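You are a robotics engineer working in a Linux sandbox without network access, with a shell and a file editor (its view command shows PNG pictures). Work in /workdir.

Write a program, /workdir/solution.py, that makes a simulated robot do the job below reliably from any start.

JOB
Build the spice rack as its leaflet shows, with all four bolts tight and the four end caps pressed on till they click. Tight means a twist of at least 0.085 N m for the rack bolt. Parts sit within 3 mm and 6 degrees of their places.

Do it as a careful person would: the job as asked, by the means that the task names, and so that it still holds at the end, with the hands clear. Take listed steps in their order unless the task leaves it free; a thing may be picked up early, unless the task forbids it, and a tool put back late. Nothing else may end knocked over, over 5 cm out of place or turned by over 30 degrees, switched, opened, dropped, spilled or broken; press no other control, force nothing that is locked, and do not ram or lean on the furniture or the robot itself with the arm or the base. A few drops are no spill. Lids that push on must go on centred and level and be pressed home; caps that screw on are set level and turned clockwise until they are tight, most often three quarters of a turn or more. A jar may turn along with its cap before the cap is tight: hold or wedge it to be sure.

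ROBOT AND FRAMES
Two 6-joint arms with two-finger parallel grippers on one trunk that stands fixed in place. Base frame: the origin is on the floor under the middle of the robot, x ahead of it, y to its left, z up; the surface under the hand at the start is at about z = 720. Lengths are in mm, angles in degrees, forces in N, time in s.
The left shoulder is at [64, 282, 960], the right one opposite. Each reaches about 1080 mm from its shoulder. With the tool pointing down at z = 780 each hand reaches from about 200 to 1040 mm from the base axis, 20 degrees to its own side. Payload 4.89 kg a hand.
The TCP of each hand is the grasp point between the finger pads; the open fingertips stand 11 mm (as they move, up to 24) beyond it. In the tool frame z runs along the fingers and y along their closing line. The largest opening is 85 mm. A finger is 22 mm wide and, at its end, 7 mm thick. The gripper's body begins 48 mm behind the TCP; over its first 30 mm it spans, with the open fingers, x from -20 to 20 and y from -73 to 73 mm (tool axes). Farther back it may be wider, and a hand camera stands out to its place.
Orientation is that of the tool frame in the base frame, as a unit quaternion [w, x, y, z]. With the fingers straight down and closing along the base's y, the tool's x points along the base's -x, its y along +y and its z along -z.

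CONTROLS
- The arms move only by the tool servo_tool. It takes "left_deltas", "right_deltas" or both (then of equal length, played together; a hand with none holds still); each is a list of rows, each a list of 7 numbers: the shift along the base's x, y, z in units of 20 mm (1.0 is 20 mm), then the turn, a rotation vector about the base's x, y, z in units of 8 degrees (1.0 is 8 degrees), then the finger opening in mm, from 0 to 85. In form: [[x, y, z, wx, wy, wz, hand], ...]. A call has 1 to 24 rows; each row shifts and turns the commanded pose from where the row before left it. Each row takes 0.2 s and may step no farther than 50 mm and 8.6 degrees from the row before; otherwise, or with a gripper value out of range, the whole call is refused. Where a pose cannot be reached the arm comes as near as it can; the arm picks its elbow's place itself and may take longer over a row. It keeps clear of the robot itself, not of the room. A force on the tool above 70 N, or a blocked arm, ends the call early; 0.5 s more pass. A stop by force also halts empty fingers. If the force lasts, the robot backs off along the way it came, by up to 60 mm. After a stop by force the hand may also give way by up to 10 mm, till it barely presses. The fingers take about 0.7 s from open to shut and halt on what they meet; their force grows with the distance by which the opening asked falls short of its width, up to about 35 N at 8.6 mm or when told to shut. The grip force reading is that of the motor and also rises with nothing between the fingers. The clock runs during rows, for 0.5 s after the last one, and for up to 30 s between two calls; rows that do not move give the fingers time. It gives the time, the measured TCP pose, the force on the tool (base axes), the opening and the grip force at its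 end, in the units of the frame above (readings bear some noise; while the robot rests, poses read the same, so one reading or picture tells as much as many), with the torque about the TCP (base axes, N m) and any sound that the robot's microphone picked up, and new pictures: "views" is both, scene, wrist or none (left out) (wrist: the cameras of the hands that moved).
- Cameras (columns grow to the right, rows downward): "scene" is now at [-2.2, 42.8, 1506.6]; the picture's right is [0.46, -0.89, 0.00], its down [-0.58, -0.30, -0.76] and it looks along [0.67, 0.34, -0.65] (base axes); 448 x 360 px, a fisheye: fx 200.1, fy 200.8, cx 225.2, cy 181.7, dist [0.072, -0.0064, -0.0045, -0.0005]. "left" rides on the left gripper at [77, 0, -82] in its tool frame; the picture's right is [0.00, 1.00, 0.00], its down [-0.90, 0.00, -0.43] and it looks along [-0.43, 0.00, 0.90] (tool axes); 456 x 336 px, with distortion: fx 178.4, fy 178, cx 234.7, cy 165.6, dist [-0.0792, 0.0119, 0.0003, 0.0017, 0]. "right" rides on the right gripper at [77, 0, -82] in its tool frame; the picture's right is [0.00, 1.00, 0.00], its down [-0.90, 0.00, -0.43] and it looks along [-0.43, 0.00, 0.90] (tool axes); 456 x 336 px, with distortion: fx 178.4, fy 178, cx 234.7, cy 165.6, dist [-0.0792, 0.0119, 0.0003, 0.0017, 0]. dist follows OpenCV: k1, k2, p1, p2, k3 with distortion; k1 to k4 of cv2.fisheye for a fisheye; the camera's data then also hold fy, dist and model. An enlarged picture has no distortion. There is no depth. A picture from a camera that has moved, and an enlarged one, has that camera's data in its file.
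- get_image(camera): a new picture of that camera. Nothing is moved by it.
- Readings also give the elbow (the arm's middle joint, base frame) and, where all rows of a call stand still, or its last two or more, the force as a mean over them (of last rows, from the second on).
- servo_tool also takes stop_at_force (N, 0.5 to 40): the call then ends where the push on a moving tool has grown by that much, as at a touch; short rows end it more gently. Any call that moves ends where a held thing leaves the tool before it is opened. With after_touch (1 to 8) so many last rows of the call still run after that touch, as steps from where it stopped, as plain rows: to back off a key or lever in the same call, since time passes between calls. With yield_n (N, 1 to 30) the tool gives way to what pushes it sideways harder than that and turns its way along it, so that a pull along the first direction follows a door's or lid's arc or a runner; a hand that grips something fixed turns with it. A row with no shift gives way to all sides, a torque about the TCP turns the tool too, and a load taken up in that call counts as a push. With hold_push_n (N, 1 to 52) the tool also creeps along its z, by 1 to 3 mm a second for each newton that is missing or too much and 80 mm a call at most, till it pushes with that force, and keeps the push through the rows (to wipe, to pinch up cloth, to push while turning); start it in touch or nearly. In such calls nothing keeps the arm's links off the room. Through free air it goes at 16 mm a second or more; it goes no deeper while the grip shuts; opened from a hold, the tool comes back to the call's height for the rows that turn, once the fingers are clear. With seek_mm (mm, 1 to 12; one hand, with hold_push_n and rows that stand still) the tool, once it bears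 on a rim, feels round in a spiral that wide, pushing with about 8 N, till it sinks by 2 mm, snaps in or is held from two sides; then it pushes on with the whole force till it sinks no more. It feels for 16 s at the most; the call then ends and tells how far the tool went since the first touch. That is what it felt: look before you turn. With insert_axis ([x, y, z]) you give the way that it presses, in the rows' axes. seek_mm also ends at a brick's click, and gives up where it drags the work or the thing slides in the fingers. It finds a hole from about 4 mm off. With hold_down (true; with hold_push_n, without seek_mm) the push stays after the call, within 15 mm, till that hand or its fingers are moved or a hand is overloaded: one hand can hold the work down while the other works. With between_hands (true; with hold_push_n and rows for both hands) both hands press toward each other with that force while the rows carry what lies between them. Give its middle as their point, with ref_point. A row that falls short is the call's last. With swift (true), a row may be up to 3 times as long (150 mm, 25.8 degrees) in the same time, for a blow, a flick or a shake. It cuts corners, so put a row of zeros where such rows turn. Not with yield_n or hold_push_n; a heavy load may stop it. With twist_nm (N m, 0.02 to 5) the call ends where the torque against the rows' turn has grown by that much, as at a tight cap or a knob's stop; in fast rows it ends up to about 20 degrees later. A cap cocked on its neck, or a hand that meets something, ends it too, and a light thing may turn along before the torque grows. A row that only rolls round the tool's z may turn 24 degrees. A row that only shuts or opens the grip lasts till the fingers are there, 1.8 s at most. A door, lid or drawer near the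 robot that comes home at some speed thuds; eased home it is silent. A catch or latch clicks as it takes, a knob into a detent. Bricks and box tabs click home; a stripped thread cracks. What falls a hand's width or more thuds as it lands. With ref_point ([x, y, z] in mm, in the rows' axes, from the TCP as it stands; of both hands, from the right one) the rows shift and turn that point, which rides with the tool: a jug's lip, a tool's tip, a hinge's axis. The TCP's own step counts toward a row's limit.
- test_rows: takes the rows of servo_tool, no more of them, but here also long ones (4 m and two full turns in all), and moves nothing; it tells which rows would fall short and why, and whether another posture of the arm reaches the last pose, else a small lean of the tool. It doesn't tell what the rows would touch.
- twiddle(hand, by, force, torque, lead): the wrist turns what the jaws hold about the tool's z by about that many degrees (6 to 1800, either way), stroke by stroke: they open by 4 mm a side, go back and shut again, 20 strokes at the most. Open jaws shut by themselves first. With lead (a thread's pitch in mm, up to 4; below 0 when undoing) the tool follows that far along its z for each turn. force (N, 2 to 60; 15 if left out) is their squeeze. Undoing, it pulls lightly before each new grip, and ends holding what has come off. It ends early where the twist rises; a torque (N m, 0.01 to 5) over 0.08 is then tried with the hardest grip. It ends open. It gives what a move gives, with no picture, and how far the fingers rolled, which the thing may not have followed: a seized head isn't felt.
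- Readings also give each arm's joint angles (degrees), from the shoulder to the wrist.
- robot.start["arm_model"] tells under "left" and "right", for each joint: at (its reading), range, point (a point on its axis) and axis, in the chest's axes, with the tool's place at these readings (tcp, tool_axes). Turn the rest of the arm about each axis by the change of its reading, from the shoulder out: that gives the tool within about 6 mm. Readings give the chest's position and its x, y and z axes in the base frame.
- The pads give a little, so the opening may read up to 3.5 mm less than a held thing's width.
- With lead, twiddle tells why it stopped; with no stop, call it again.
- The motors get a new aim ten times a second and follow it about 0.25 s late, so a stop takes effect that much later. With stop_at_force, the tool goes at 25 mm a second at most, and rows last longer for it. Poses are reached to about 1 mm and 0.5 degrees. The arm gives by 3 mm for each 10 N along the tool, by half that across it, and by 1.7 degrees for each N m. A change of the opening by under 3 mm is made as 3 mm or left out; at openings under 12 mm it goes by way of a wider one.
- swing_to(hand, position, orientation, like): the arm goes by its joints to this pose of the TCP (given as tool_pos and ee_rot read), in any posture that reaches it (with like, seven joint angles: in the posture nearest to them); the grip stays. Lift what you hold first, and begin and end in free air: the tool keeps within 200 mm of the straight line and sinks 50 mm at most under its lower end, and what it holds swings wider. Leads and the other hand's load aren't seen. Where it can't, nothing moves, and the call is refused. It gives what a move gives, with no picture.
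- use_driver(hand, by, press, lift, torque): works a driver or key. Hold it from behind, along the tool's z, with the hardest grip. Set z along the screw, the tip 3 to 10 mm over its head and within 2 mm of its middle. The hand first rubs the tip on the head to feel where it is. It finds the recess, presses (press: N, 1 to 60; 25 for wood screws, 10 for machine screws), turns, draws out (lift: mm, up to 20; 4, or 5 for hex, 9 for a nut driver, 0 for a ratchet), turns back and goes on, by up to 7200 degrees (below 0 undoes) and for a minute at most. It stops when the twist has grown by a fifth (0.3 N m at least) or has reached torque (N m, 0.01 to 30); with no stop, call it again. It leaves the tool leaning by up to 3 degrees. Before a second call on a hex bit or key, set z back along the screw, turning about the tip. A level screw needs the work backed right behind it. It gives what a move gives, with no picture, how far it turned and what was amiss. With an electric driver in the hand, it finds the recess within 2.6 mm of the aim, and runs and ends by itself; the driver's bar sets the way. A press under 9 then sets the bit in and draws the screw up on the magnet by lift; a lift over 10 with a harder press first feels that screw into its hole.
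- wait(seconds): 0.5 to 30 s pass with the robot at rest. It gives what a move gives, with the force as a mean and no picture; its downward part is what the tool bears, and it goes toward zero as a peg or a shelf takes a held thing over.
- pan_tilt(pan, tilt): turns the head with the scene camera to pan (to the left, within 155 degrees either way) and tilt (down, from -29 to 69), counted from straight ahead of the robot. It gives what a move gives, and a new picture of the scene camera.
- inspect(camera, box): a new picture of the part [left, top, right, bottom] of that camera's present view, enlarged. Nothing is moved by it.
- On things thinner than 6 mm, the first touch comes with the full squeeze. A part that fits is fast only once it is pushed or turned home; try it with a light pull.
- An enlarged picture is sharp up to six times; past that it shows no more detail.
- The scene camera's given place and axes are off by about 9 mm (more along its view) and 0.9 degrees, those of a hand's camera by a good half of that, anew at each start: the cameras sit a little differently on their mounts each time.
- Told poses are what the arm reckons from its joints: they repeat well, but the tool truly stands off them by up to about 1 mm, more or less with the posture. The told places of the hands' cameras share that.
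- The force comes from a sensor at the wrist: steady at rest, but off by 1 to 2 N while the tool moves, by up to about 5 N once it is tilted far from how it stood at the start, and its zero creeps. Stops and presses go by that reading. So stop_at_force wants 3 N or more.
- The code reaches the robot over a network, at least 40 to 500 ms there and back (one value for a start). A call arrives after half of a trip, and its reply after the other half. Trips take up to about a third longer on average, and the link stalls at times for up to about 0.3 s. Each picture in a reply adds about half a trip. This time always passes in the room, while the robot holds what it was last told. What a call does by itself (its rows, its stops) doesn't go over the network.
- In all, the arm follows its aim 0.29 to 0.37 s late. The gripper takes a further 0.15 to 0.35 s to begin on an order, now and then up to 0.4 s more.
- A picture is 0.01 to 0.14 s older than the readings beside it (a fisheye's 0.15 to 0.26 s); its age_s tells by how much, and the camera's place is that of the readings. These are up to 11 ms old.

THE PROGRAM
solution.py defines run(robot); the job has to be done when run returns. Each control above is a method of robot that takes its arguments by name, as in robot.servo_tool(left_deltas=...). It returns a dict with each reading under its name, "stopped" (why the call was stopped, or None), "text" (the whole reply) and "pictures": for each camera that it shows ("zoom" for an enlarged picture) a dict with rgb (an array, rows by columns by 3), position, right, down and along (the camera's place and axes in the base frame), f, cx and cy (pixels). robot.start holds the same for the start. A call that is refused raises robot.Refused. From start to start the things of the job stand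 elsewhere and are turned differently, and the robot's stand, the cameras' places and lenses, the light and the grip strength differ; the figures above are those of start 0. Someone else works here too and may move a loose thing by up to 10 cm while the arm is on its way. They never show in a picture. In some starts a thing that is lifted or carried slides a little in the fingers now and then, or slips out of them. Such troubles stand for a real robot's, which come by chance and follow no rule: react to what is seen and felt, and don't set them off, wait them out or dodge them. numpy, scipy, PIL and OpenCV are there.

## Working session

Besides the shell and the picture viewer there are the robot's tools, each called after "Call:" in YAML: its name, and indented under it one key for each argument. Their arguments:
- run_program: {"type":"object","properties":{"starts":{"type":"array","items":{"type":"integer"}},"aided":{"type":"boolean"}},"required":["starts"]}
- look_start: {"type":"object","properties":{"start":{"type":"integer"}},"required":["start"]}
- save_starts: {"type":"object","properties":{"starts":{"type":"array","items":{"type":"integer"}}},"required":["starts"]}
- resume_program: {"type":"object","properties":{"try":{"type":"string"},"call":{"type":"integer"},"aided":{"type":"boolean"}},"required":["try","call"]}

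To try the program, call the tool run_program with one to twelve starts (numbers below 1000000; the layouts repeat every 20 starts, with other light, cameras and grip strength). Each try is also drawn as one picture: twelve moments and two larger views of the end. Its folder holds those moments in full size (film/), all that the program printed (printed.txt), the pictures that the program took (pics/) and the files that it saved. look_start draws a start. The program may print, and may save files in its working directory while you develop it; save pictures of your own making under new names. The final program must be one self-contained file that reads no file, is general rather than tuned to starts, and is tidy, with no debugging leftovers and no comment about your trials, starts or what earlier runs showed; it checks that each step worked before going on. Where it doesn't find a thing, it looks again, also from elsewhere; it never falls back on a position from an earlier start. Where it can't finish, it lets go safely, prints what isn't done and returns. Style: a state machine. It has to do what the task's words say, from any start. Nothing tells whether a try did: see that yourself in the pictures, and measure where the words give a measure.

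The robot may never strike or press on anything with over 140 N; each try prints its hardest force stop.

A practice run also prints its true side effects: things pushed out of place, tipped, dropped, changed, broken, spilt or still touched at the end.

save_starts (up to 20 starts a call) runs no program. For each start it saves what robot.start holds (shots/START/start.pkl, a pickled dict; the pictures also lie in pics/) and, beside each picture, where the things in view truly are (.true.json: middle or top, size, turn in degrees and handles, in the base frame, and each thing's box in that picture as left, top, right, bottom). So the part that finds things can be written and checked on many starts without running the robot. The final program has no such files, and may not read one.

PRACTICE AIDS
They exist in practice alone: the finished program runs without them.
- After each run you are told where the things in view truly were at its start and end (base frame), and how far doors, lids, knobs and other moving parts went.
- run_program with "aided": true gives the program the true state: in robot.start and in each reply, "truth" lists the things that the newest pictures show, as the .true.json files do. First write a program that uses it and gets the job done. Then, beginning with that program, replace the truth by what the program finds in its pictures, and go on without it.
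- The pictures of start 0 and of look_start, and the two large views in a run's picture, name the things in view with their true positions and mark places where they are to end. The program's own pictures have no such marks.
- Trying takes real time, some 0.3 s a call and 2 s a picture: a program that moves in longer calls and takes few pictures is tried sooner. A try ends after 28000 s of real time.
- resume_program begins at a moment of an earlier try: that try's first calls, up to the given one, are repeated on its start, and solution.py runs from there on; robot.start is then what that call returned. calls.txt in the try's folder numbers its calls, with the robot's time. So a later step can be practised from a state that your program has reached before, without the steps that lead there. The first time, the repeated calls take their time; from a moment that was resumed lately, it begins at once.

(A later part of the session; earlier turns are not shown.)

```bash
cd /workdir && cat src/6_job.py
```

```text
# ---------------------------------------------------------------- the work

CLEAR_HEIGHT = 228.0
APPROACH = 24.0
SEARCH_REACH = 70
MOST_ATTEMPTS = 16
TORQUES = (0.14, 0.12, 0.105)
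TRIES = [(0, 0, 0), (1, 0, 0), (-1, 0, 0), (0, 1, 0), (0, -1, 0), (0, 0, 1), (0, 0, -1), (2, 0, 0), (-2, 0, 0)]
CALIBRATION_VIEWS = [(40, 0, 170, 0), (0, 30, 170, 90), (0, 0, 75, 90), (20, 80, 75, 0), (77, 0, 75, 0),
                     (20, -80, 75, 0), (0, 0, 75, -90), (0, -30, 170, -90)]


class Builder:
    """The state machine. Each state is a method that returns the next state."""

    def __init__(self, robot):
        self.robot = robot
        self.arms = [Arm(robot, "left"), Arm(robot, "right")]
        self.arm = None      # the one at work
        self.bench = None
        self.jobs = leaflet()
        self.attempts = 0    # at the present job
        self.plan = None
        self.held = None     # the part's pose in the tool's frame
        self.gap = 0.0       # by which the last part was felt to stand over its goal
        self.trail = []      # where a part was last known to be

    def run(self):
        state = self.find_kit
        while state:
            try:
                state = state()
            except (Trouble, self.robot.Refused) as trouble:
                state = self.after_trouble(trouble)

    @property
    def job(self):
        return self.jobs[0]

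    @property
    def seat(self):
        return self.bench.rack @ self.job.seat

    # ------------------------------------------------------------ the arms

    def use(self, arm):
        """Let this arm work, with the other one out of its way."""
        if self.arm not in (None, arm):
            self.park(self.arm)
        self.arm = arm

    def park(self, arm):
        arm.travel(hand_at(380, math.copysign(640, arm.links.shoulder[1]), 315), 315)

    def ready_arms(self):
        """The calibrated arms, the one at work first."""
        return sorted((arm for arm in self.arms if arm.calibrated), key=lambda arm: arm is not self.arm)

    def use_arm_for(self, point):
        self.use(max(self.ready_arms() or [self.arm], key=lambda arm: min(arm.slack(hand_at(*point)), 120)))

    def touch(self, place):
        """Feel for a top with the shut fingertips; gives its height over the place."""
        arm = self.arm
        tool = arm.leaning(place @ tips_at(0, 0, 0), place.pos, 15)
        arm.grip = 0.0
        arm.travel(tool.shifted(z=40), CLEAR_HEIGHT if apart(arm.aim.pos, tool.pos) > 10 else 0)
        arm.move(tool.shifted(z=14))
        arm.feel_down(tool.pos[2] - 12)
        return arm.pose.pos[2] - tool.pos[2] - 7 * math.sin(math.radians(tool.tilt))

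    # ------------------------------------------------------------ seeing

    def overlook(self, centre, heading, height):
        """Bring the camera over a point, with the picture's columns along the heading or against it."""
        headings = sorted({wrap(heading), wrap(heading + 180)}, key=abs)
        for rise in range(0, 200, 25):
            for yaw in (yaw for yaw in headings if abs(yaw) < 110):
                tool = self.arm.leaning(Pose(centre, yaw=yaw) @ hand_at(60, 0, height + rise - 82), centre)
                if self.bench.has_room(self.arm, tool, self.arm.grip, 12):
                    return self.arm.travel(tool, CLEAR_HEIGHT)
        raise Trouble("there is no room to look")

    def view_of(self, outline, pose, reach=0, heading=0):
        """Look down on the place of a part, with a long part's length across the picture."""
        corners = pose(corners_of(outline))
        middle = pose(middle_of(outline))
        radius = np.linalg.norm(corners - middle, axis=1).max()
        if radius > 60:
            heading += pose.heading + 90
        self.overlook(middle, heading, 135 + 0.45 * radius + 1.3 * reach)
        return self.arm.look(corners, 14 + reach)

    def measure(self, kind, outline, guess, reach, heading=0):
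        """Look at a part that is expected within reach of the guess, on the same level."""
        turns = min(10.0, math.degrees(reach / kind.lever)) if kind.lever else 0
        view = self.view_of(outline, guess, heading=heading)
        return fit_outline([view], outline, guess, (reach, reach, 0, 0, 0, turns))

    def survey_rack(self):
        """Measure where the rack stands, by the marks of the present job; true if they were seen."""
        bench, spot, marks = self.bench, self.job.spot, np.array(self.job.marks, float)
        ends = [end for end in (marks[marks[:, 1] < 0], marks[marks[:, 1] > 0]) if len(end)]
        for reach in (0, 25, 110) if bench.aligned else (25, 110):
            rack = bench.rack
            if reach:
                self.overlook(rack(marks.mean(0)), rack.yaw, 200 + reach)
                view = self.arm.look(rack(marks), reach + 10)
                rack, score = search_pattern(view, spot.solids(marks), rack, reach, reach / 4)[0]
                if score < 0.35:
                    continue
            seen = []
            for end in sorted(ends, key=lambda end: apart(rack(end[0]), self.arm.pose.pos)):
                self.overlook(rack(end.mean(0)), rack.yaw, 140)
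                seen.append(spot.sightings(self.arm.look(rack(end), 16), end, rack, 6))
            if all(seen) and sum(map(len, seen)) >= max(2, 0.7 * len(marks)):
                rack, miss = fit_marks(sum(seen, []), rack)
                if miss < 0.8:
                    if not bench.aligned:
                        bench.move_board(rack)
                    bench.rack, bench.aligned = rack, True
                    return True
        return False

    def look_again(self, part):
        """Measure a part where it was; if it is not there, it is missing."""
        fit = self.measure(part.kind, part.outline, part.pose, 7)
        if fit.share > 0.6 and not self.bench.taken(part, fit.pose):
            part.pose = fit.pose
        else:
            part.state = "missing"
            self.trail = [part.pose.pos]

    def views_round(self, part, middle, points):
        """Pictures of a place from three sides, as far as nothing is in the way. The camera is over it at first."""
        arm, top, views = self.arm, self.arm.aim, []
        height = (top @ arm.camera).pos[2] - middle[2]
        for angles in ((100, 70), (0, 30, -30), (-100, -70)):
            for angle in angles:
                tool = arm.leaning(top.shifted(*Pose(yaw=top.yaw + angle)((-0.6 * height, 0, 0))), middle)
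                sight = np.linspace(middle, (tool @ arm.camera).pos, 30)[2:]
                if self.bench.distance(sight, part) > 3 and self.bench.has_room(arm, tool, arm.grip, 12):
                    arm.travel(tool, CLEAR_HEIGHT)
                    views.append(arm.look(points, 26))
                    break
        return views

    def examine(self, part, seen_as, guess):
        """Find out from several sides whether the part lies near the guess, and how. True if it does."""
        above = self.view_of(seen_as.outline, guess, 12)
        level, starts = guess @ seen_as.pose.inverse(), []
        for rest in part.kind.rests:
            if abs(rest.height - seen_as.height) < 50:
                pose = Pose(level.pos, yaw=level.heading) @ rest.pose
                pose, score = search_pattern(above, rest.outline, pose, 16, min(rest.period / 2, 1200 / rest.size.max()))[0]
                if score > 0.3 and not self.bench.taken(part, pose):
                    starts.append((score, rest, pose))
        if not starts:
            return False
        _, rest, pose = max(starts, key=lambda start: start[0])
        views = [above, *self.views_round(part, pose(middle_of(rest.outline)), pose(corners_of(rest.outline)))]
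        fits = []
        for _, rest, pose in starts:
            long, wide, _ = rest.size > 60
            reach = (3, 3, 22, 12 * wide, 10 * long, 0 if rest.period == 1 else 3 if long else 15)
            for angle in range(0, rest.period, 180 if long else 30):
                turned = pose.turned(pose(middle_of(rest.outline)), (0, 0, angle))
                fits.append((fit_outline(views, rest.outline, turned, reach), rest))
        fit, rest = max(fits, key=lambda result: result[0].score)
        if len(views) < 2 or fit.share < 0.7 or self.bench.taken(part, fit.pose):
            return False
        gap = self.bench.distance([(fit.pose @ rest.pose.inverse()).pos], part)
        part.pose, part.rest, part.state = fit.pose.shifted(z=-gap * (abs(gap) < 2)), rest, "astray"
        return True

    def search(self, part, count):
        """Look for a part where it was, then at so many places round its trail. True if it is found."""
        bench, kind = self.bench, part.kind
        self.arm.grip = 85.0
        self.use_arm_for(part.pose.pos)
        if self.examine(part, part.rest, part.pose):
            return True
        places = [*(point * (1, 1, 0) for point in self.trail), *bench.board(lattice(block((-150, 110), 390, 0), 130))]
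        if not bench.loose(SHELF, "stock", "astray", "missing", "lost"):
            places += [*bench.rack([(0, -65, 127), (0, 65, 127)])]
        places.sort(key=lambda place: min(apart(place, point) for point in self.trail))
        looked, tried = [], []
        for place in places:
            if len(looked) >= count or any(np.linalg.norm(place - other) < 40 for other in looked):
                continue
            looked.append(place)
            self.use_arm_for(place)
            self.arm.grip = 85.0
            level = Pose(place + (0, 0, 6), yaw=part.pose.heading)
            view = self.view_of(kind.rests[0].outline, level @ kind.rests[0].pose, SEARCH_REACH + 0.4 * kind.lever)
            finds = [(score, rest, pose) for rest in kind.rests for pose, score
                     in search_pattern(view, rest.outline, level @ rest.pose, SEARCH_REACH, rest.period // 2)]
            for score, rest, pose in sorted(finds, key=lambda find: -find[0])[:8]:
                middle = pose(middle_of(rest.outline))
                if score > 0.4 and not bench.taken(part, pose) and all(apart(middle, other) > 10 for other in tried):
                    tried.append(middle)
                    if self.examine(part, rest, pose):
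                        return True
        return False

    # ------------------------------------------------------------ states: getting ready

    def find_kit(self):
        for arm in self.arms:
            self.park(arm)
        for pan, tilt in ((0, 48), (15, 42), (-15, 42), (0, 58)):
            height, width = self.robot.pan_tilt(pan=pan, tilt=tilt)["pictures"]["scene"]["rgb"].shape[:2]
            box = [round(v) for v in (0.12 * width, 0.22 * height, 0.88 * width, 0.78 * height)]
            view = View(self.robot.inspect(camera="scene", box=box)["pictures"]["zoom"], BOARD_HEIGHT)
            pose, score = find_board(view)
            if score > 0.5:
                self.bench = Bench(pose)
                return self.next_job
        raise Trouble("the kit is not seen")

    def calibrate(self):
        """Measure how the camera sits on the hand and how high the board is, at the rings of a side frame."""
        arm, bench, rings = self.arm, self.bench, np.array(FRAME_RINGS, float)
        frames = sorted((bench.place_of(part) for part in bench.parts if part.kind is FRAME),
                        key=lambda pose: -arm.slack(hand_at(*pose.pos)))
        guess, seen, values = frames[(self.attempts - 1) // 2 % 2], [], np.zeros(10)

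        def placed(v):
            return guess @ Pose(v[6:9], yaw=v[9])

        def misses(v):
            points = placed(v)(rings)
            return np.concatenate([(View(picture, arm.level, v[:6]).on_level(pixels, points[0, 2]) - points)[:, :2]
                                   for picture, pixels in seen]).ravel()

        def solve(height_weight):
            weights = np.array([0.02, 0.02, 0.02, 0.2, 0.2, 0.2, 0.003, 0.003, height_weight, 0.01])
            v = least_squares(lambda v: np.r_[misses(v), weights * v], values, loss="soft_l1", f_scale=0.3).x
            arm.mount = v[:6]
            return v

        arm.grip, arm.mount = 85.0, np.zeros(6)
        for x, y, z, yaw in CALIBRATION_VIEWS:
            pose = placed(values)
            arm.travel(arm.leaning(pose @ hand_at(x, y, z, yaw), pose.pos), 0 if seen else CLEAR_HEIGHT)
            reach = (44 if self.attempts < 4 else 90, 25, 12)[min(len(seen), 2)]
            view = arm.look(pose(rings), reach + 8)
            found, _ = max((search_pattern(view, FRAME.on_rack, pose.shifted(z=dz), reach, 6)[0]
                            for dz in range(-12, 13, 4)), key=lambda result: result[1])
            pairs = RING.sightings(view, rings, found)
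            if len(pairs) == 2:
                seen.append((view.picture, view.project([point for _, point in pairs])))
                values = solve(0.02)
            elif not seen:
                raise Trouble("the side frame is not seen")
        if len(seen) < len(CALIBRATION_VIEWS) - 1 or np.abs(misses(values)).max() > 1.5:
            raise Trouble("the pictures of the side frame do not agree")
        arm.grip = 10.0
        top = placed(values) @ tips_at(0, 0, 0)
        arm.move(top.shifted(z=70), top.shifted(z=14))
        if not arm.feel_down(top.pos[2] - 20):
            raise Trouble("the side frame is not felt")
        felt = arm.pose.pos[2] - tip_reach(0) - guess.pos[2]
        arm.move(top.shifted(z=70), step=20)
        arm.level += felt
        arm.aim = arm.aim.shifted(z=-felt)
        values[8] = 0
        shift = placed(solve(100.0)).pos - guess.pos
        if not bench.aligned:
            bench.move_board(bench.board.shifted(*shift[:2]))
        arm.calibrated, self.attempts = True, 0
        return self.next_job

    def next_job(self):
        self.attempts += 1
        if not self.jobs or self.attempts > MOST_ATTEMPTS:
            return self.finish
        for arm in self.arms if self.job.kind is SHELF else self.arms[:1]:
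            if not arm.calibrated:
                self.use(arm)
                return self.calibrate
        if self.job.action == "fit":
            if any(part.seat is self.job.seat for part in self.bench.parts):
                return self.check_seat
            return self.find_missing if self.bench.loose(self.job.kind, "missing") else self.choose_way
        self.use(max(self.arms, key=lambda arm: arm.slack(hand_at(*self.seat.pos))))
        self.arm.grip = self.job.kind.grasps[0].opening
        if not self.survey_rack():
            raise Trouble("the rack is not seen")
        return self.tighten if self.job.action == "tighten" else self.press

    def job_done(self):
        self.jobs.pop(0)
        self.attempts = 0
        return self.next_job

    # ------------------------------------------------------------ states: fitting a part

    def choose_way(self):
        """Parts that have gone astray are used first, since they may be in the way."""
        bench, kind, arms = self.bench, self.job.kind, self.ready_arms()
        astray, parts = bench.loose(kind, "astray"), bench.loose(kind, "astray", "stock")
        if not parts:
            return self.find_lost

        def plans():
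            for part in astray:
                yield bench.choose_plan({part: part.pose}, self.seat, arms)
                if part.rest.use != "tip":
                    yield bench.rescue_plan(part, part.pose, self.seat, arms, kind.rests)
            yield bench.choose_plan({part: part.pose for part in parts}, self.seat, arms)

        self.plan = next(filter(None, plans()), None)
        if not self.plan:
            return self.drag
        self.use(self.plan.arm)
        self.arm.grip = self.plan.grasp.opening
        if not self.plan.rest and not self.survey_rack() and not astray:
            raise Trouble("the rack is not seen")
        return self.find_part

    def find_part(self):
        part, rest = self.plan.part, self.plan.rest
        self.look_again(part)
        if part.state == "missing":
            raise Trouble(f"a {part.kind.name} is not where it was")
        if part.state == "stock":
            part.home = part.pose
        self.plan = self.bench.choose_plan({part: part.pose}, self.plan.goal if rest else self.seat, [self.arm], rest)
        return self.pick if self.plan else self.next_job

    def pick(self):
        arm, plan, kind = self.arm, self.plan, self.job.kind
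        tool = plan.start @ plan.grasp.tool
        arm.grip = plan.grasp.opening
        arm.travel(tool.shifted(z=APPROACH), CLEAR_HEIGHT)
        arm.settle(tool.shifted(z=APPROACH), 0.5, kind.lever)
        blocked = arm.feel_down(tool.pos[2], 5, 3) and arm.pose.pos[2] > tool.pos[2] + 1.5
        if blocked or not -3.5 < arm.set_grip(0) - plan.grasp.width < 2:
            plan.part.failed.append(plan.grasp)
            plan.part.state, self.trail = "missing", [plan.start.pos]
            raise Trouble(f"the fingers did not get hold of the {kind.name}")
        error = arm.pose.inverse() @ tool
        self.held = nudge(np.r_[error.pos, turn_vector(error.rot)] * (1, 0, 1, 0, 1, 0)) @ plan.grasp.tool.inverse()
        arm.move(arm.aim.shifted(z=25), step=8)
        return self.carry

    def carry(self):
        arm, plan, kind = self.arm, self.plan, self.job.kind
        tool = plan.goal @ self.held.inverse()
        hang = max(hand.pos[2] - (hand @ self.held)(kind.points)[:, 2].min() for hand in (arm.aim, tool))
        arm.travel(tool.shifted(z=kind.entry + 25), CLEAR_HEIGHT + max(0.0, hang - tip_reach(0)))
        return self.insert

    def check_hold(self):
        """Measure how the part sits along the fingers. A short one that seems far off has slid down in them."""
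        kind, tool = self.job.kind, self.arm.pose
        guess, short = tool @ self.held, kind.lever < 60
        views = [self.arm.look(guess(kind.shown), 14)]
        fit = fit_outline(views, kind.in_hand, guess, (5, 0, 0, 0, 0, 0))
        far = apart(fit.pose.pos, guess.pos) > (1.5 if short else 2)
        if short and far:
            fit = fit_outline(views, kind.in_hand, guess, (0, 0, 6, 0, 0, 0))
        if fit.share > 0.4 and (short or far):
            self.held = tool.inverse() @ fit.pose

    def insert(self):
        """Lower the part by feel; where it stands on something, lift it and try a little aside."""
        arm, plan, kind = self.arm, self.plan, self.job.kind
        for number, (along, across, twist) in enumerate(TRIES):
            if twist and kind.lever < 30:
                continue
            if arm.read("opening") < plan.grasp.width - 4:
                raise Slipped("the fingers are empty")
            if not plan.rest:
                self.check_hold()
            offset = Pose((1.1 * along, 1.1 * across, 0), yaw=math.degrees(twist / max(kind.lever, 1)))
            tool = plan.goal @ offset @ self.held.inverse()
            above = tool.shifted(z=kind.entry + (10 if number else 5))
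            arm.move(above)
            arm.settle(above, 0.35, kind.lever)
            arm.feel_down(tool.pos[2] - 3, 6)
            self.gap = arm.pose.pos[2] - tool.pos[2]
            if self.gap < (max(kind.leeway, 3) if plan.rest else kind.leeway):
                return self.release
            arm.move(above.shifted(z=10), step=10)
        raise Trouble(f"the {kind.name} does not go into its place")

    def release(self):
        plan, part = self.plan, self.plan.part
        part.pose, part.rest = plan.goal, plan.rest or part.kind.rests[0]
        if not plan.rest:
            part.seat, part.state = self.job.seat, "stock"
        elif apart(plan.goal.pos, part.home.pos) < 3 and not plan.rest.roll:
            part.pose, part.state = part.home, "stock"
        else:
            part.state, self.trail = "missing", [plan.goal.pos]
        self.held = None
        self.arm.set_grip(min(85.0, plan.grasp.width + 5))
        self.arm.move(self.arm.aim.shifted(z=25), step=10)
        return self.next_job if plan.rest else self.check_seat

    def check_seat(self):
        """See that the part lies in its seat; if it was let go above it, feel that it has sunk in."""
        kind, seat = self.job.kind, self.seat
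        part = next(part for part in self.bench.parts if part.seat is self.job.seat)
        fits = (self.measure(kind, kind.on_rack, seat, 5, heading) for heading in (0, 50))
        fit = next((fit for fit in fits if fit.share > 0.5 and apart(fit.pose.pos, seat.pos) < 3), None)
        if not fit:
            part.seat, part.state, self.trail = None, "missing", [seat.pos]
            raise Trouble(f"the {kind.name} is not seen in its seat")
        if self.gap > 1.5:
            gap = self.touch(Pose(fit.pose((0, 0, kind.boxes[0][-1, 2])), yaw=wrap(seat.yaw, 180)))
            self.arm.move(self.arm.aim.shifted(z=40), step=15)
            if gap > 2:
                part.seat, part.state, self.trail = None, "missing", [seat.pos]
                raise Trouble(f"the {kind.name} stands {gap:.0f} mm over its seat")
        return self.job_done

    # ------------------------------------------------------------ states: making fast

    def tighten(self):
        """Turn the bolt down with the fingers till the wrist feels the torque, and feel that its head is down."""
        arm, seat = self.arm, self.seat
        fit = self.measure(BOLT, BOLT.on_rack, seat, 3)
        head = Pose(fit.pose.pos if fit.share > 0.5 else seat.pos)
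        lowest = head.pos[2] - BOLT_TRAVEL - 4.8
        if self.attempts > 1:
            head = head.shifted(z=self.touch(head))
            arm.move(arm.aim.shifted(z=20), step=10)
        tool = head @ tips_at(0, 0, -5.2)
        arm.grip = BOLT.grasps[0].opening
        arm.travel(tool.shifted(z=12), CLEAR_HEIGHT)
        arm.settle(tool.shifted(z=12))
        if arm.feel_down(tool.pos[2], 4, 2) and arm.pose.pos[2] > tool.pos[2] + 1.5:
            raise Trouble("the fingers do not get down round the bolt")
        rolled, tight = 0.0, False
        while not tight and rolled < 3600:
            reply = arm.twiddle(by=1800, lead=1.0, torque=TORQUES[min(self.attempts, len(TORQUES)) - 1])
            rolled += max(reply["fingers rolled"], 200)
            tight = "rose to the torque" in (reply["stopped"] or "")
            height = max(lowest + tip_reach(0), tool.pos[2] - rolled / 360)
            if not tight and arm.pose.pos[2] > height + 1:
                arm.feel_down(height)
        arm.move(arm.aim.shifted(z=55), step=15)
        gap = self.touch(head.at_height(seat.pos[2])) + BOLT_TRAVEL
        arm.move(arm.aim.shifted(z=50), step=15)
        if not tight or gap > 1.5:
            raise Trouble("the bolt is not tight")
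        return self.job_done

    def press(self):
        """Push on the cap with the shut fingertips till it clicks, unless it is felt to be home already."""
        arm, clicks = self.arm, self.arm.clicks
        gap = self.touch(self.seat)
        if abs(gap) > 3:
            raise Trouble("the cap is not felt in its post")
        zero = arm.read("ft_force")[2]
        while arm.clicks == clicks and arm.read("ft_force")[2] - zero < 48 and arm.aim.pos[2] > arm.pose.pos[2] - 50:
            if arm.play([arm.aim.shifted(z=-2), arm.aim.shifted(z=-4), arm.aim.shifted(z=-4)]):
                break
        arm.move(arm.pose.shifted(z=25), step=10)
        if arm.clicks == clicks and gap > -0.4 * CAP_TRAVEL:
            raise Trouble("the cap did not click")
        return self.job_done

    # ------------------------------------------------------------ states: when something went wrong

    def after_trouble(self, trouble):
        print(f"trouble: {trouble}")
        if not self.bench or not self.arm:
            self.attempts += 4
            return self.find_kit if self.attempts < MOST_ATTEMPTS else self.finish
        self.attempts += self.attempts > MOST_ATTEMPTS - 2 or isinstance(trouble, self.robot.Refused)
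        if self.attempts > MOST_ATTEMPTS + 2:
            return self.finish
        self.arm.aim = self.arm.pose
        if self.held and isinstance(trouble, Slipped):
            self.lose_hold()
        if not self.held:
            return self.back_off
        if self.plan.goal is self.plan.start:
            return self.set_down
        self.plan = replace(self.plan, goal=self.plan.start, rest=self.plan.part.rest)
        return self.carry

    def lose_hold(self):
        part, place = self.plan.part, self.arm.pose @ self.held
        self.trail = [self.plan.start.pos, place.pos * (1, 1, 0)]
        if apart(place.pos, self.plan.goal.pos) < 20:
            part.pose, part.rest = self.plan.goal, self.plan.rest or part.kind.rests[0]
            self.trail = [part.pose.pos]
        part.state, self.held = "missing", None

    def set_down(self):
        """Lower the part onto whatever is under it and let go."""
        try:
            self.arm.feel_down(self.arm.aim.pos[2] - (self.arm.aim @ self.held)(self.job.kind.points)[:, 2].min() - 15, 5, 4)
        finally:
            self.lose_hold()
        return self.back_off

    def back_off(self):
        arm = self.arm
        arm.set_grip(min(85.0, max(arm.read("opening") + 5, 12)))
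        arm.move(arm.drawn_in(arm.aim.shifted(z=40)), step=10)
        return self.next_job

    def find_missing(self):
        """Measure the neighbours that a falling part may have shoved, then search for the part itself."""
        bench, kind, trail = self.bench, self.job.kind, self.trail
        part = bench.loose(kind, "missing")[0]
        for other in bench.loose(kind, "stock", "astray"):
            if apart(other.pose.pos, part.pose.pos) < 100:
                self.use_arm_for(other.pose.pos)
                self.look_again(other)
        self.trail = trail
        if not self.search(part, 8):
            part.state = "lost"
            raise Trouble(f"a {kind.name} is not found")
        middle = middle_of(kind.on_rack)
        if not part.rest.roll and np.linalg.norm(part.pose(middle) - self.seat(middle)) < 2:
            part.seat, self.gap = self.job.seat, kind.leeway
        return self.next_job

    def find_lost(self):
        """Search the whole board for a part that was not found near its place."""
        part = self.bench.loose(self.job.kind, "lost")[0]
        self.trail = [part.pose.pos]
        return self.next_job if self.search(part, 30) else self.finish

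    def drag(self):
        """Draw a part that the fingers cannot get round into the open, or tip it over."""
        for part in self.bench.loose(self.job.kind, "astray") + self.bench.loose(self.job.kind, "stock"):
            self.use_arm_for(part.pose.pos)
            arm, path = self.arm, self.bench.drag_path(part, self.arm)
            if not path:
                continue
            part.state, self.trail = "missing", [part.pose.pos]
            arm.grip = 0.0
            arm.travel(path[0].shifted(z=14), CLEAR_HEIGHT)
            if not arm.feel_down(path[0].pos[2] - 8):
                raise Trouble(f"the {part.kind.name} is not felt")
            path = [tool.shifted(z=arm.aim.pos[2] - path[0].pos[2]) for tool in path[1:]]
            arm.play(path, hold_push_n=6)
            arm.aim = arm.pose
            arm.move(arm.aim.shifted(z=40), step=10)
            part.pose = part.pose.shifted(*(path[-1].pos - path[0].pos)[:2])
            return self.next_job
        print(f"no {self.job.kind.name} can be taken")
        return self.finish

    def finish(self):
        try:
            if self.arm:
                self.park(self.arm)
        except (Trouble, self.robot.Refused) as trouble:
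            print(f"trouble: {trouble}")
        for job in self.jobs:
            print(f"not done: {job.action} the {job.kind.name} at {job.seat.pos[:2].round()} of the rack")
        if not self.jobs:
            print("the spice rack is built")


def run(robot):
    Builder(robot).run()
```

```bash
cd /workdir && cat src/4_kit.py src/5_bench.py
```

```text
# ---------------------------------------------------------------- the kit
# The rack's frame lies on the board under the middle of the base, with y along the rack.
# A part's frame lies in the middle of its top, with x along it and y along the fingers' closing line.

PIN = Spot("light", 1, 0, 2.9, 5.5)
HOLE = Spot("wood", -1, 0, 3.5, 6.5)
RING = Spot("light", 1, 4.0, 5.5, 8.0)
HEAD = Spot("light", 1, 0, 4.8, 8.0)


@dataclass(eq=False)
class Rest:
    """One way in which a part can lie."""
    roll: float        # about its x axis
    height: float      # of its origin over what it lies on
    period: int        # turn about the vertical after which it looks the same
    outline: list
    use: str = "bare"  # "held" in its holder, "bare" on any level top, "tip" where it must be tipped over first

    def pose(self):
        """The part over the point on which it lies."""
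        rot = turn([self.roll, 0, 0])
        x, y, _ = rot @ middle_of(self.outline)
        return Pose((-x, -y, self.height), rot)

    def size(self):
        return np.ptp(self.pose(corners_of(self.outline)), axis=0)


@dataclass(eq=False)
class Grasp:
    tool: Pose         # in the part's frame
    width: float
    opening: float     # of the fingers as they come down
    cost: float = 0.0


@dataclass(eq=False)
class Kind:
    """What is known of one sort of part; lengths are in its own frame."""
    name: str
    boxes: list        # the room that it takes
    rests: list        # the first is that in its holder
    on_rack: list      # its outline against the dark rack
    in_hand: list      # and as the camera sees it in the fingers,
    shown: list        # round these points
    entry: float       # height over its seat at which it can first touch
    leeway: float      # height over its seat up to which it may be let go
    lever: float       # distance of its fitting ends from the middle
    alike: list        # turns that leave it the same
    grasps: list       # of the upright part
    rescues: list = field(default_factory=list)  # grasps that turn it from one rest to another
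    drop: float = 0.0  # height from which a rescue lets it slide into its holder

    def points(self):
        return np.concatenate([lattice(box, 9) for box in self.boxes])


def yaws(step):
    return [Pose(yaw=angle) for angle in range(0, 360, step)]


def grasps(width, openings, *tools):
    return [Grasp(tool, width, opening, 20 * k) for k, opening in enumerate(openings) for tool in tools]


def from_above(width, openings, depth, leans, shifts=(0,)):
    """Grasps with the lower corner of the fingertips at the depth; the first opening and shift are preferred."""
    found = []
    for lean, shift in itertools.product(leans, shifts):
        tool = tips_at(shift + np.clip(0.3 * lean, -4, 4), 0, 11 * math.sin(math.radians(abs(lean))) - depth, lean)
        for grasp in grasps(width, openings, tool @ Pose((0, 0, tip_reach(0) - tip_reach(width)))):
            found.append(replace(grasp, cost=grasp.cost + 0.4 * abs(shift - shifts[0])))
    return found


def rod_piece(radius, start, end):
    return Solid(circles((radius, start), (radius, end))[:, [2, 0, 1]], "glint")


SLAT_BODY = [Solid(rounded(108, 9, 14, 0.8), "wood")]
SLAT_HOLES = [disc(x, 0, 0, 3.5, -1) for x in (-90, 90)]
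SLAT = Kind("slat", [block(108, 9, (-14, 0))],
            [Rest(0, 14, 180, SLAT_BODY + SLAT_HOLES), Rest(90, 9, 180, SLAT_BODY, "tip")],
            SLAT_BODY, SLAT_BODY, shown=[(-108, 0, 0), (-50, 0, 0)], entry=11, leeway=5.5, lever=90, alike=yaws(180),
            grasps=from_above(18, (27, 22), 7, range(-16, 1, 4), (-6, -45, 45, -85, 85)))

FRAME_RINGS = [(-18, 0, 0), (18, 0, 0)]
FRAME_TOPS = RING.solids(FRAME_RINGS)
FRAME_BARS = [block(41, 9.25, (-18, 0)), block(41, 9.25, (-82, -64))]
FRAME_POSTS = [block(9.25, 9.25, (-122, 23)) + (x, 0, 0) for x in (-50, 50)]
FRAME_PRONGS = [block(2.9, 9.25, (23, 38)) + (x, 0, 0) for x in (-56.35, -43.65, 43.65, 56.35)]
FRAME_BODY = [Solid(box, "light", -1) for box in FRAME_BARS + FRAME_POSTS + FRAME_PRONGS]
FRAME = Kind("side frame", FRAME_BARS + [block(9.25, 9.25, (-122, 38)) + (x, 0, 0) for x in (-50, 50)],
             [Rest(0, 122, 180, FRAME_TOPS), Rest(90, 9.25, 360, FRAME_BODY)],
             FRAME_TOPS, FRAME_TOPS, shown=[(18, 0, 0), (-50, 0, 38)], entry=22, leeway=6, lever=50,
             alike=yaws(180), grasps=from_above(18.5, (36,), 17, range(-24, 25, 3)),
             rescues=grasps(18.5, (32, 24), *(Pose((x, 0, 0), yaw=90) @ tool for x in (-50, 50) for tool in (
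                 tips_at(-1.5, 0, 19, 30), tips_at(5, 0, -41, 90), tips_at(-5, 0, -41, -90)))))

SHELF_PINS = [(x, y, 15.3) for x in (-90, 90) for y in (-17, 17)]
SHELF_TOPS = [disc(*pin, 2.7, 1) for pin in SHELF_PINS]
SHELF_BOXES = [block(148.5, 39.5, (-9, 0)), block(121, (-39.5, -36.5), (0, 12)), block(121, (36.5, 39.5), (0, 12))]
SHELF_BODY = [Solid(box, "light", -1) for box in SHELF_BOXES]
SHELF = Kind("upper shelf", SHELF_BOXES, [Rest(0, 9, 180, SHELF_TOPS, "held"), Rest(0, 9, 180, SHELF_BODY + SHELF_TOPS)],
             SHELF_TOPS, SHELF_TOPS, shown=SHELF_PINS[:2], entry=44, leeway=6, lever=135, alike=yaws(180),
             grasps=from_above(79, (85,), 2, range(-12, 1, 4), (0, -45, 45)))

BOLT_BODY = [Solid(circles((5, 0), (5, -6)), "glint"), Solid(circles((3, -6), (3, -16.5), (2.5, -17)), "glint")]
BOLT = Kind("bolt", [block(5, 5, (-6, 0)), block(3, 3, (-17, -6))],
            [Rest(0, 6, 1, [Solid(circles((4.8, 0)), "wood", -1)], "held"), Rest(77, 6.2, 360, BOLT_BODY),
             Rest(180, 0, 1, BOLT_BODY[::-1], "tip")],
            [disc(0, 0, 0, 4.7, 1)], [disc(0, 0, 0, 4.7, 1), disc(0, 0, 0, 3.0, -1)], shown=[(0, 0, 0), (0, 0, -17)],
            entry=5.5, leeway=1.2, lever=0, alike=yaws(15), drop=6.5,
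            grasps=from_above(10, (18, 14), 5.2, range(0, 19, 3)),
            rescues=grasps(10, (20, 14), tips_at(-5.2, 0, -7.05, 25), tips_at(4.4, 0, -4, 77), tips_at(-4.4, 0, -4, -77)))

ROD_COLLARS = [rod_piece(6, 120.3 * end, 124.5 * end) for end in (-1, 1)]
ROD_ENDS = ROD_COLLARS + [rod_piece(3, a * end, b * end) for a, b in ((70, 119), (126, 144.5)) for end in (-1, 1)]
ROD = Kind("guard rod", [block(144.5, 3, 3)],
           [Rest(0, 6, 180, ROD_ENDS, "held"), Rest(0, 6, 180, [rod_piece(3, -144.5, 144.5), *ROD_COLLARS])],
           ROD_ENDS, ROD_ENDS, shown=[(-140, 0, 0), (-100, 0, 0)], entry=18, leeway=4.5, lever=130,
           alike=[flip @ Pose(rot=turn([roll, 0, 0])) for flip in yaws(180) for roll in range(-25, 26, 5)],
           grasps=from_above(6, (15, 12), 5, [0], (-30, 0, 30, -60, 60)))

CAP_TOP = [Solid(rounded(9.25, 9.25, 11.6, 1.5), "teal")]
CAP_BODY = CAP_TOP + [Solid(block(7, 7, (-19, -11.6)), "teal")]
CAP = Kind("end cap", [block(9.25, 9.25, (-19, 0))],
           [Rest(0, 11.6, 90, CAP_TOP, "held"), Rest(0, 19, 90, CAP_BODY), Rest(90, 9.25, 360, CAP_BODY),
            Rest(180, 0, 90, CAP_BODY)],
           CAP_TOP, CAP_TOP, shown=[(0, 0, 0), (0, 0, -19)], entry=6, leeway=3, lever=10, alike=yaws(90),
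           grasps=from_above(18.5, (29, 23), 8.5, range(-21, 22, 3)),
           rescues=grasps(18.5, (29, 23), tips_at(-1.5, 0, -8, 30), tips_at(1.5, 0, -7, -150), tips_at(5, 0, -5.8, 90),
                          tips_at(-5, 0, -5.8, -90), tips_at(0, 0, -3, 180)))

# Where the board holds the parts; each is searched for round there before it is taken.
STOCK = [*((SLAT, Pose((-165 + 36 * k, 295, 20), yaw=90)) for k in range(5)),
         *((FRAME, Pose((72, y, 122))) for y in (260, 350)),
         (SHELF, Pose((-140, 0, 17), yaw=90)),
         *((BOLT, Pose((-160 + 35 * k, -365, 22))) for k in range(4)),
         *((ROD, Pose((-20, y, 19))) for y in (-200, -240)),
         *((CAP, Pose((-155 + 48 * k, -302, 22))) for k in range(4))]
BOARD = block((-190, 148), 418, (-15, 0))
FIXTURES = [BOARD, block(1000, 1000, (-80, -15)),                                                   # table
            block((170, 400), 270, (0, 100)), block((210, 400), 270, (0, 330)),                     # leaflet
            block(65, 150, (0, 8)), *(block(2, 121, (0, 20)) + (x, 0, 0) for x in (-63, 63)),       # base
            block((-76, -67), 90, (0, 14)), *(block(40, 5, (0, 14)) + (0, y, 0) for y in (-157, 157)),
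            *(block((-183, -3), 5, (0, 6)) + (0, y, 0) for y in (245, 345)),                        # holders
            *(block((-183, -97), 6, (0, 8)) + (0, y, 0) for y in (-60, 60)),
            *(block(7, 7, (0, 14)) + (x, y, 0) for x in (22, 122) for y in (260, 350)),
            *(block(4, (-255, -187), (0, 22)) + (x, 0, 0) for x in (-110, 70)),
            block((-178, -40), (-378, -353), (0, 16)), block((-174, 5), (-318, -287), (0, 10.4)),
            block((50, 90), (-353, -317), (0, 45)), block((35, 105), (-370, -300), (45, 102))]      # hex key
BOLT_TRAVEL, CAP_TRAVEL = 5.6, 1.3


@dataclass
class Job:
    """One thing to do: an action on a part of a kind at a seat, and the marks by which the rack is found for it."""
    action: str
    kind: Kind
    seat: Pose
    spot: Spot
    marks: list


def leaflet():
    """The jobs in the leaflet's order; within a step, the seats farthest from the stock come first."""
    lower, upper = (34, 0, -34), (17, -17)
    ends = (135, -135)

    def pairs(xs, y, z):
        return [(x, side * y, z) for x in xs for side in (-1, 1)]

    jobs = [Job("fit", SLAT, Pose((x, 0, 27), yaw=90), PIN, pairs(lower[k:], 90, 23.3)) for k, x in enumerate(lower)]
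    jobs += [Job("fit", FRAME, Pose((0, y, 130)), HOLE, pairs(lower, 90, 27)) for y in ends[::-1]]
    jobs += [Job("fit", SHELF, Pose((0, 0, 133), yaw=90), RING, pairs((18, -18), 135, 130))]
    for action in ("fit", "tighten"):
        jobs += [Job(action, BOLT, Pose((x, y, 139 + BOLT_TRAVEL)), PIN, pairs(upper, 90, 148.3))
                 for y in ends for x in (18, -18)]
    jobs += [Job("fit", SLAT, Pose((x, 0, 152), yaw=90), PIN, pairs(upper[k:], 90, 148.3)) for k, x in enumerate(upper)]
    jobs += [Job("fit", ROD, Pose((x, 0, 156), yaw=90), HEAD, pairs((18, -18), 135, 139)) for x in (50, -50)]
    for y in ends:
        jobs += [Job(action, CAP, Pose((x, y, 179.6 + CAP_TRAVEL)), HEAD, [(18, y, 139), (-18, y, 139)])
                 for action in ("fit", "press") for x in (50, -50)]
    return jobs


def board_pattern(points):
    """How dark and how wooden the full board is at these points of the rack's frame."""
    def covers(pose, box):
        local = pose.inverse()(points)[..., :2]
        return np.all((local > box[0, :2]) & (local < box[-1, :2]), -1)

    dark = covers(Pose(), block(65, 150, 0)) | covers(Pose((-140, 0, 0)), block(40, 149, 0))
    wood = covers(Pose((-83, -302, 0)), block(92, 15, 0)) | covers(Pose((-108, -365, 0)), block(70, 13, 0))
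    for kind, pose in STOCK:
        if kind is SLAT:
            wood |= covers(pose, block(108, 11, 0))
    return dark.astype(np.float32), wood.astype(np.float32), covers(Pose((-20, 0, 0)), block(170, 420, 0))


def find_board(view):
    """The rack's frame as the head camera sees it, and how well the picture matches."""
    cell, middle = 5.0, Pose((700, 0, 0))
    grid = middle(plane_grid(700, 900, cell)) + (0, 0, 14)
    light, wood = view.sample("light", grid), view.sample("wood", grid)
    best = (-1.0, middle)
    for angle in range(-30, 31, 2):
        dark, wooden, window = board_pattern(Pose(yaw=-angle)(plane_grid(380, 480, cell)))
        offset, score = peak((likeness(light, -dark, window) + likeness(wood, wooden, window)) / 2)
        if score > best[0]:
            best = (score, middle @ Pose((*offset * cell, 0), yaw=angle))
    return best[1], best[0]


# ---------------------------------------------------------------- the bench

@dataclass(eq=False)
class Part:
    kind: Kind
    pose: Pose
    rest: Rest
    home: Pose             # its place in its holder
    seat: Pose = None      # in the rack, once it is fitted
    state: str = "stock"   # "stock", "astray", "missing" (to be searched for) or "lost"
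    failed: list = field(default_factory=list)  # grasps that did not work on it

    @property
    def outline(self):
        return (self.rest if self.rest.roll else self.kind.rests[0]).outline


@dataclass
class Plan:
    """An arm's way with a part: the grasp, and the part's pose at the start and the goal as that grasp counts it."""
    arm: Arm
    part: Part
    grasp: Grasp
    start: Pose
    goal: Pose
    rest: Rest = None      # at the goal, if that is not the part's seat


class Bench:
    """Where the board, the rack and the parts are known to be, and the ways of moving the parts among them."""

    def __init__(self, pose):
        self.board = self.rack = pose
        self.aligned = False
        self.parts = [Part(kind, pose @ place, kind.rests[0], pose @ place) for kind, place in STOCK]

    def move_board(self, pose):
        for part in self.parts:
            part.pose = part.home = pose @ self.board.inverse() @ part.home
        self.board = self.rack = pose

    def place_of(self, part):
        return self.rack @ part.seat if part.seat else part.pose

    def loose(self, kind, *states):
        return [part for part in self.parts if part.kind is kind and not part.seat and part.state in states]

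    def known(self, without):
        return [part for part in self.parts if part is not without and part.state in ("stock", "astray")]

    def taken(self, part, pose):
        """Whether another part of this kind is known to lie there."""
        middle = middle_of(part.kind.on_rack)
        places = [self.place_of(other)(middle) for other in self.known(part) if other.kind is part.kind]
        return any(apart(place, pose(middle)) < 8 and abs(place[2] - pose(middle)[2]) < 60 for place in places)

    def distance(self, points, without=None):
        """The least distance of these points from the known things; below zero within them."""
        least = math.inf
        things = [(self.board, FIXTURES), *((self.place_of(part), part.kind.boxes) for part in self.known(without))]
        for pose, boxes in things:
            x, y, z = pose.inverse()(points).T
            for (x0, y0, z0), *_, (x1, y1, z1) in boxes:
                least = min(least, np.maximum.reduce([x0 - x, x - x1, y0 - y, y - y1, z0 - z, z - z1]).min())
        return least

    def has_room(self, arm, tool, opening, margin, without=None):
        """Whether hand and wrist can come straight down to this pose."""
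        if self.distance(arm.wrist_joints(tool), without) < 65:
            return False
        points = hand_points(round(opening))
        return all(self.distance(tool.shifted(z=z)(points), without) > margin for z in (0, 20, 45, 80))

    @staticmethod
    def holds(arm, kind, pose, grasp):
        """The ways to count the part's pose so that the arm reaches it with this grasp, with costs, cheapest first."""
        found = []
        for alike in kind.alike:
            tool = pose @ alike @ grasp.tool
            if abs(tool.yaw) < 110 and tool.tilt < 64 and (slack := arm.slack(tool.shifted(z=kind.entry + 25))) > 4:
                cost = 0.25 * tool.tilt + 0.01 * tool.tilt ** 2 + 0.01 * abs(tool.yaw - 1) + 0.3 * max(0, 25 - slack)
                found.append((cost, pose @ alike))
        return sorted(found, key=lambda hold: hold[0])

    def choose_plan(self, starts, goal, arms, rest=None):
        """The least strained way to bring one part from its start to the goal without touching anything, or None.

        The first of the arms is preferred. With a rest, the goal is not the part's seat and any grasp will do.
        """
        def first_clear(arm, holds, part, grasp, opening):
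            clear = (hold for hold in holds if self.has_room(arm, hold[1] @ grasp.tool, opening, 0.3, part))
            return next(clear, (math.inf, None))

        kind, options = next(iter(starts)).kind, []
        for arm, grasp in itertools.product(arms, kind.grasps + kind.rescues * bool(rest)):
            ends = self.holds(arm, kind, goal, grasp)
            for part, pose in starts.items() if ends else ():
                if begins := self.holds(arm, kind, pose, grasp):
                    extra = grasp.cost + 15 * part.failed.count(grasp) + 1.5 * (arm is not arms[0])
                    extra += 0.002 * apart(pose.pos, goal.pos) + 0.01 * apart((pose.pos + goal.pos) / 2, arm.links.shoulder)
                    options.append((begins[0][0] + ends[0][0] + extra, extra, arm, part, grasp, begins, ends))
        least, plan = math.inf, None
        for bound, extra, arm, part, grasp, begins, ends in sorted(options, key=lambda option: option[0]):
            if bound >= least:
                break
            start_cost, start = first_clear(arm, begins, part, grasp, grasp.opening)
            goal_cost, end = first_clear(arm, ends if start else [], part, grasp, grasp.width + 5)
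            if start_cost + goal_cost + extra < least:
                least, plan = start_cost + goal_cost + extra, Plan(arm, part, grasp, start, end, rest)
        return plan

    def lay_downs(self, part, rest):
        """Poses in which the part can be laid down in this rest: its holder, and the nearest free places."""
        if rest is part.kind.rests[0]:
            yield part.home.shifted(z=part.kind.drop)
        spots, used = self.board(lattice(block((-150, 120), 390, 0), 30)) if rest.use == "bare" else [], []
        for spot in sorted(spots, key=lambda spot: apart(spot, part.pose.pos)):
            if len(used) < 5 and all(apart(spot, other) > 70 for other in used):
                poses = (Pose(spot, yaw=self.board.yaw) @ turned @ rest.pose for turned in yaws(90))
                if poses := [pose for pose in poses if self.is_free(pose(part.kind.points) * (1, 1, 0), part)]:
                    used.append(spot)
                    yield from poses

    def is_free(self, footprint, part):
        return self.on_board(footprint) and self.distance(footprint + (0, 0, 20), part) > 19

    def on_board(self, points):
        local = self.board.inverse()(points)[:, :2]
        return bool(np.all((local > BOARD[0, :2]) & (local < BOARD[-1, :2])))

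    def rescue_plan(self, part, pose, seat, arms, rests):
        """A way to lay the part down in one of these rests so that it can go on to its seat from there, or None."""
        for number, rest in enumerate(rests):
            for goal in self.lay_downs(part, rest):
                if plan := self.choose_plan({part: pose}, goal, arms, rest):
                    if (self.rescue_plan(part, goal, seat, arms, rests[:number]) if rest.roll
                            else self.choose_plan({part: goal}, seat, arms)):
                        return plan
        return None

    def drag_path(self, part, arm):
        """A path for the shut fingertips that draws the part into the open or tips it over, or None."""
        rest, options = part.rest, []
        level = part.pose @ rest.pose.inverse()
        corners = rest.pose(rest.outline[0].corners)
        top = corners[corners[:, 2] > corners[:, 2].max() - 0.3]
        points = part.pose(part.kind.points)
        for heading, length in itertools.product(range(0, 360, 45), (14, 28)):
            way = Pose(yaw=heading)((1, 0, 0))
            if rest.use == "tip":
                pivot = way * (rest.pose(corners_of(rest.outline)) @ way).max()
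                edge = Pose(top.mean(0) + way * ((top - top.mean(0)) @ way).max())
                path = [edge.turned(pivot, np.cross((0, 0, angle), way)).pos + 4.5 * way for angle in range(0, 61, 5)]
                if np.linalg.norm(pivot) > 12:
                    continue
            else:
                path = np.linspace(top.mean(0), top.mean(0) + length * way, length // 2 + 1)
            shift = level.rot @ way * length
            tool = arm.leaning(Pose(level(path[0]), yaw=wrap(level.heading + heading + 90, 180)) @ tips_at(0, 0, 0),
                               level(path[0]), 10)
            tools = [tool.shifted(*level.rot @ (point - path[0])) for point in path]
            low = np.maximum(points, (-math.inf, -math.inf, points[:, 2].min() + 3))
            if all(self.distance(low + shift * share, part) > -1.5 for share in (0.3, 0.6, 1)) and all(
                    self.has_room(arm, tool.shifted(z=5), 0, 1, part) for tool in (tools[0], tools[-1])):
                high = np.maximum(points, (-math.inf, -math.inf, max(points[:, 2].max(), level.pos[2] + 16))) + shift
                room = min(self.distance(high, part), 14) + 20 * self.on_board(high.mean(0, keepdims=True) + shift)
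                options.append((room - 0.05 * length, tools))
        return max(options, key=lambda option: option[0])[1] if options else None
```

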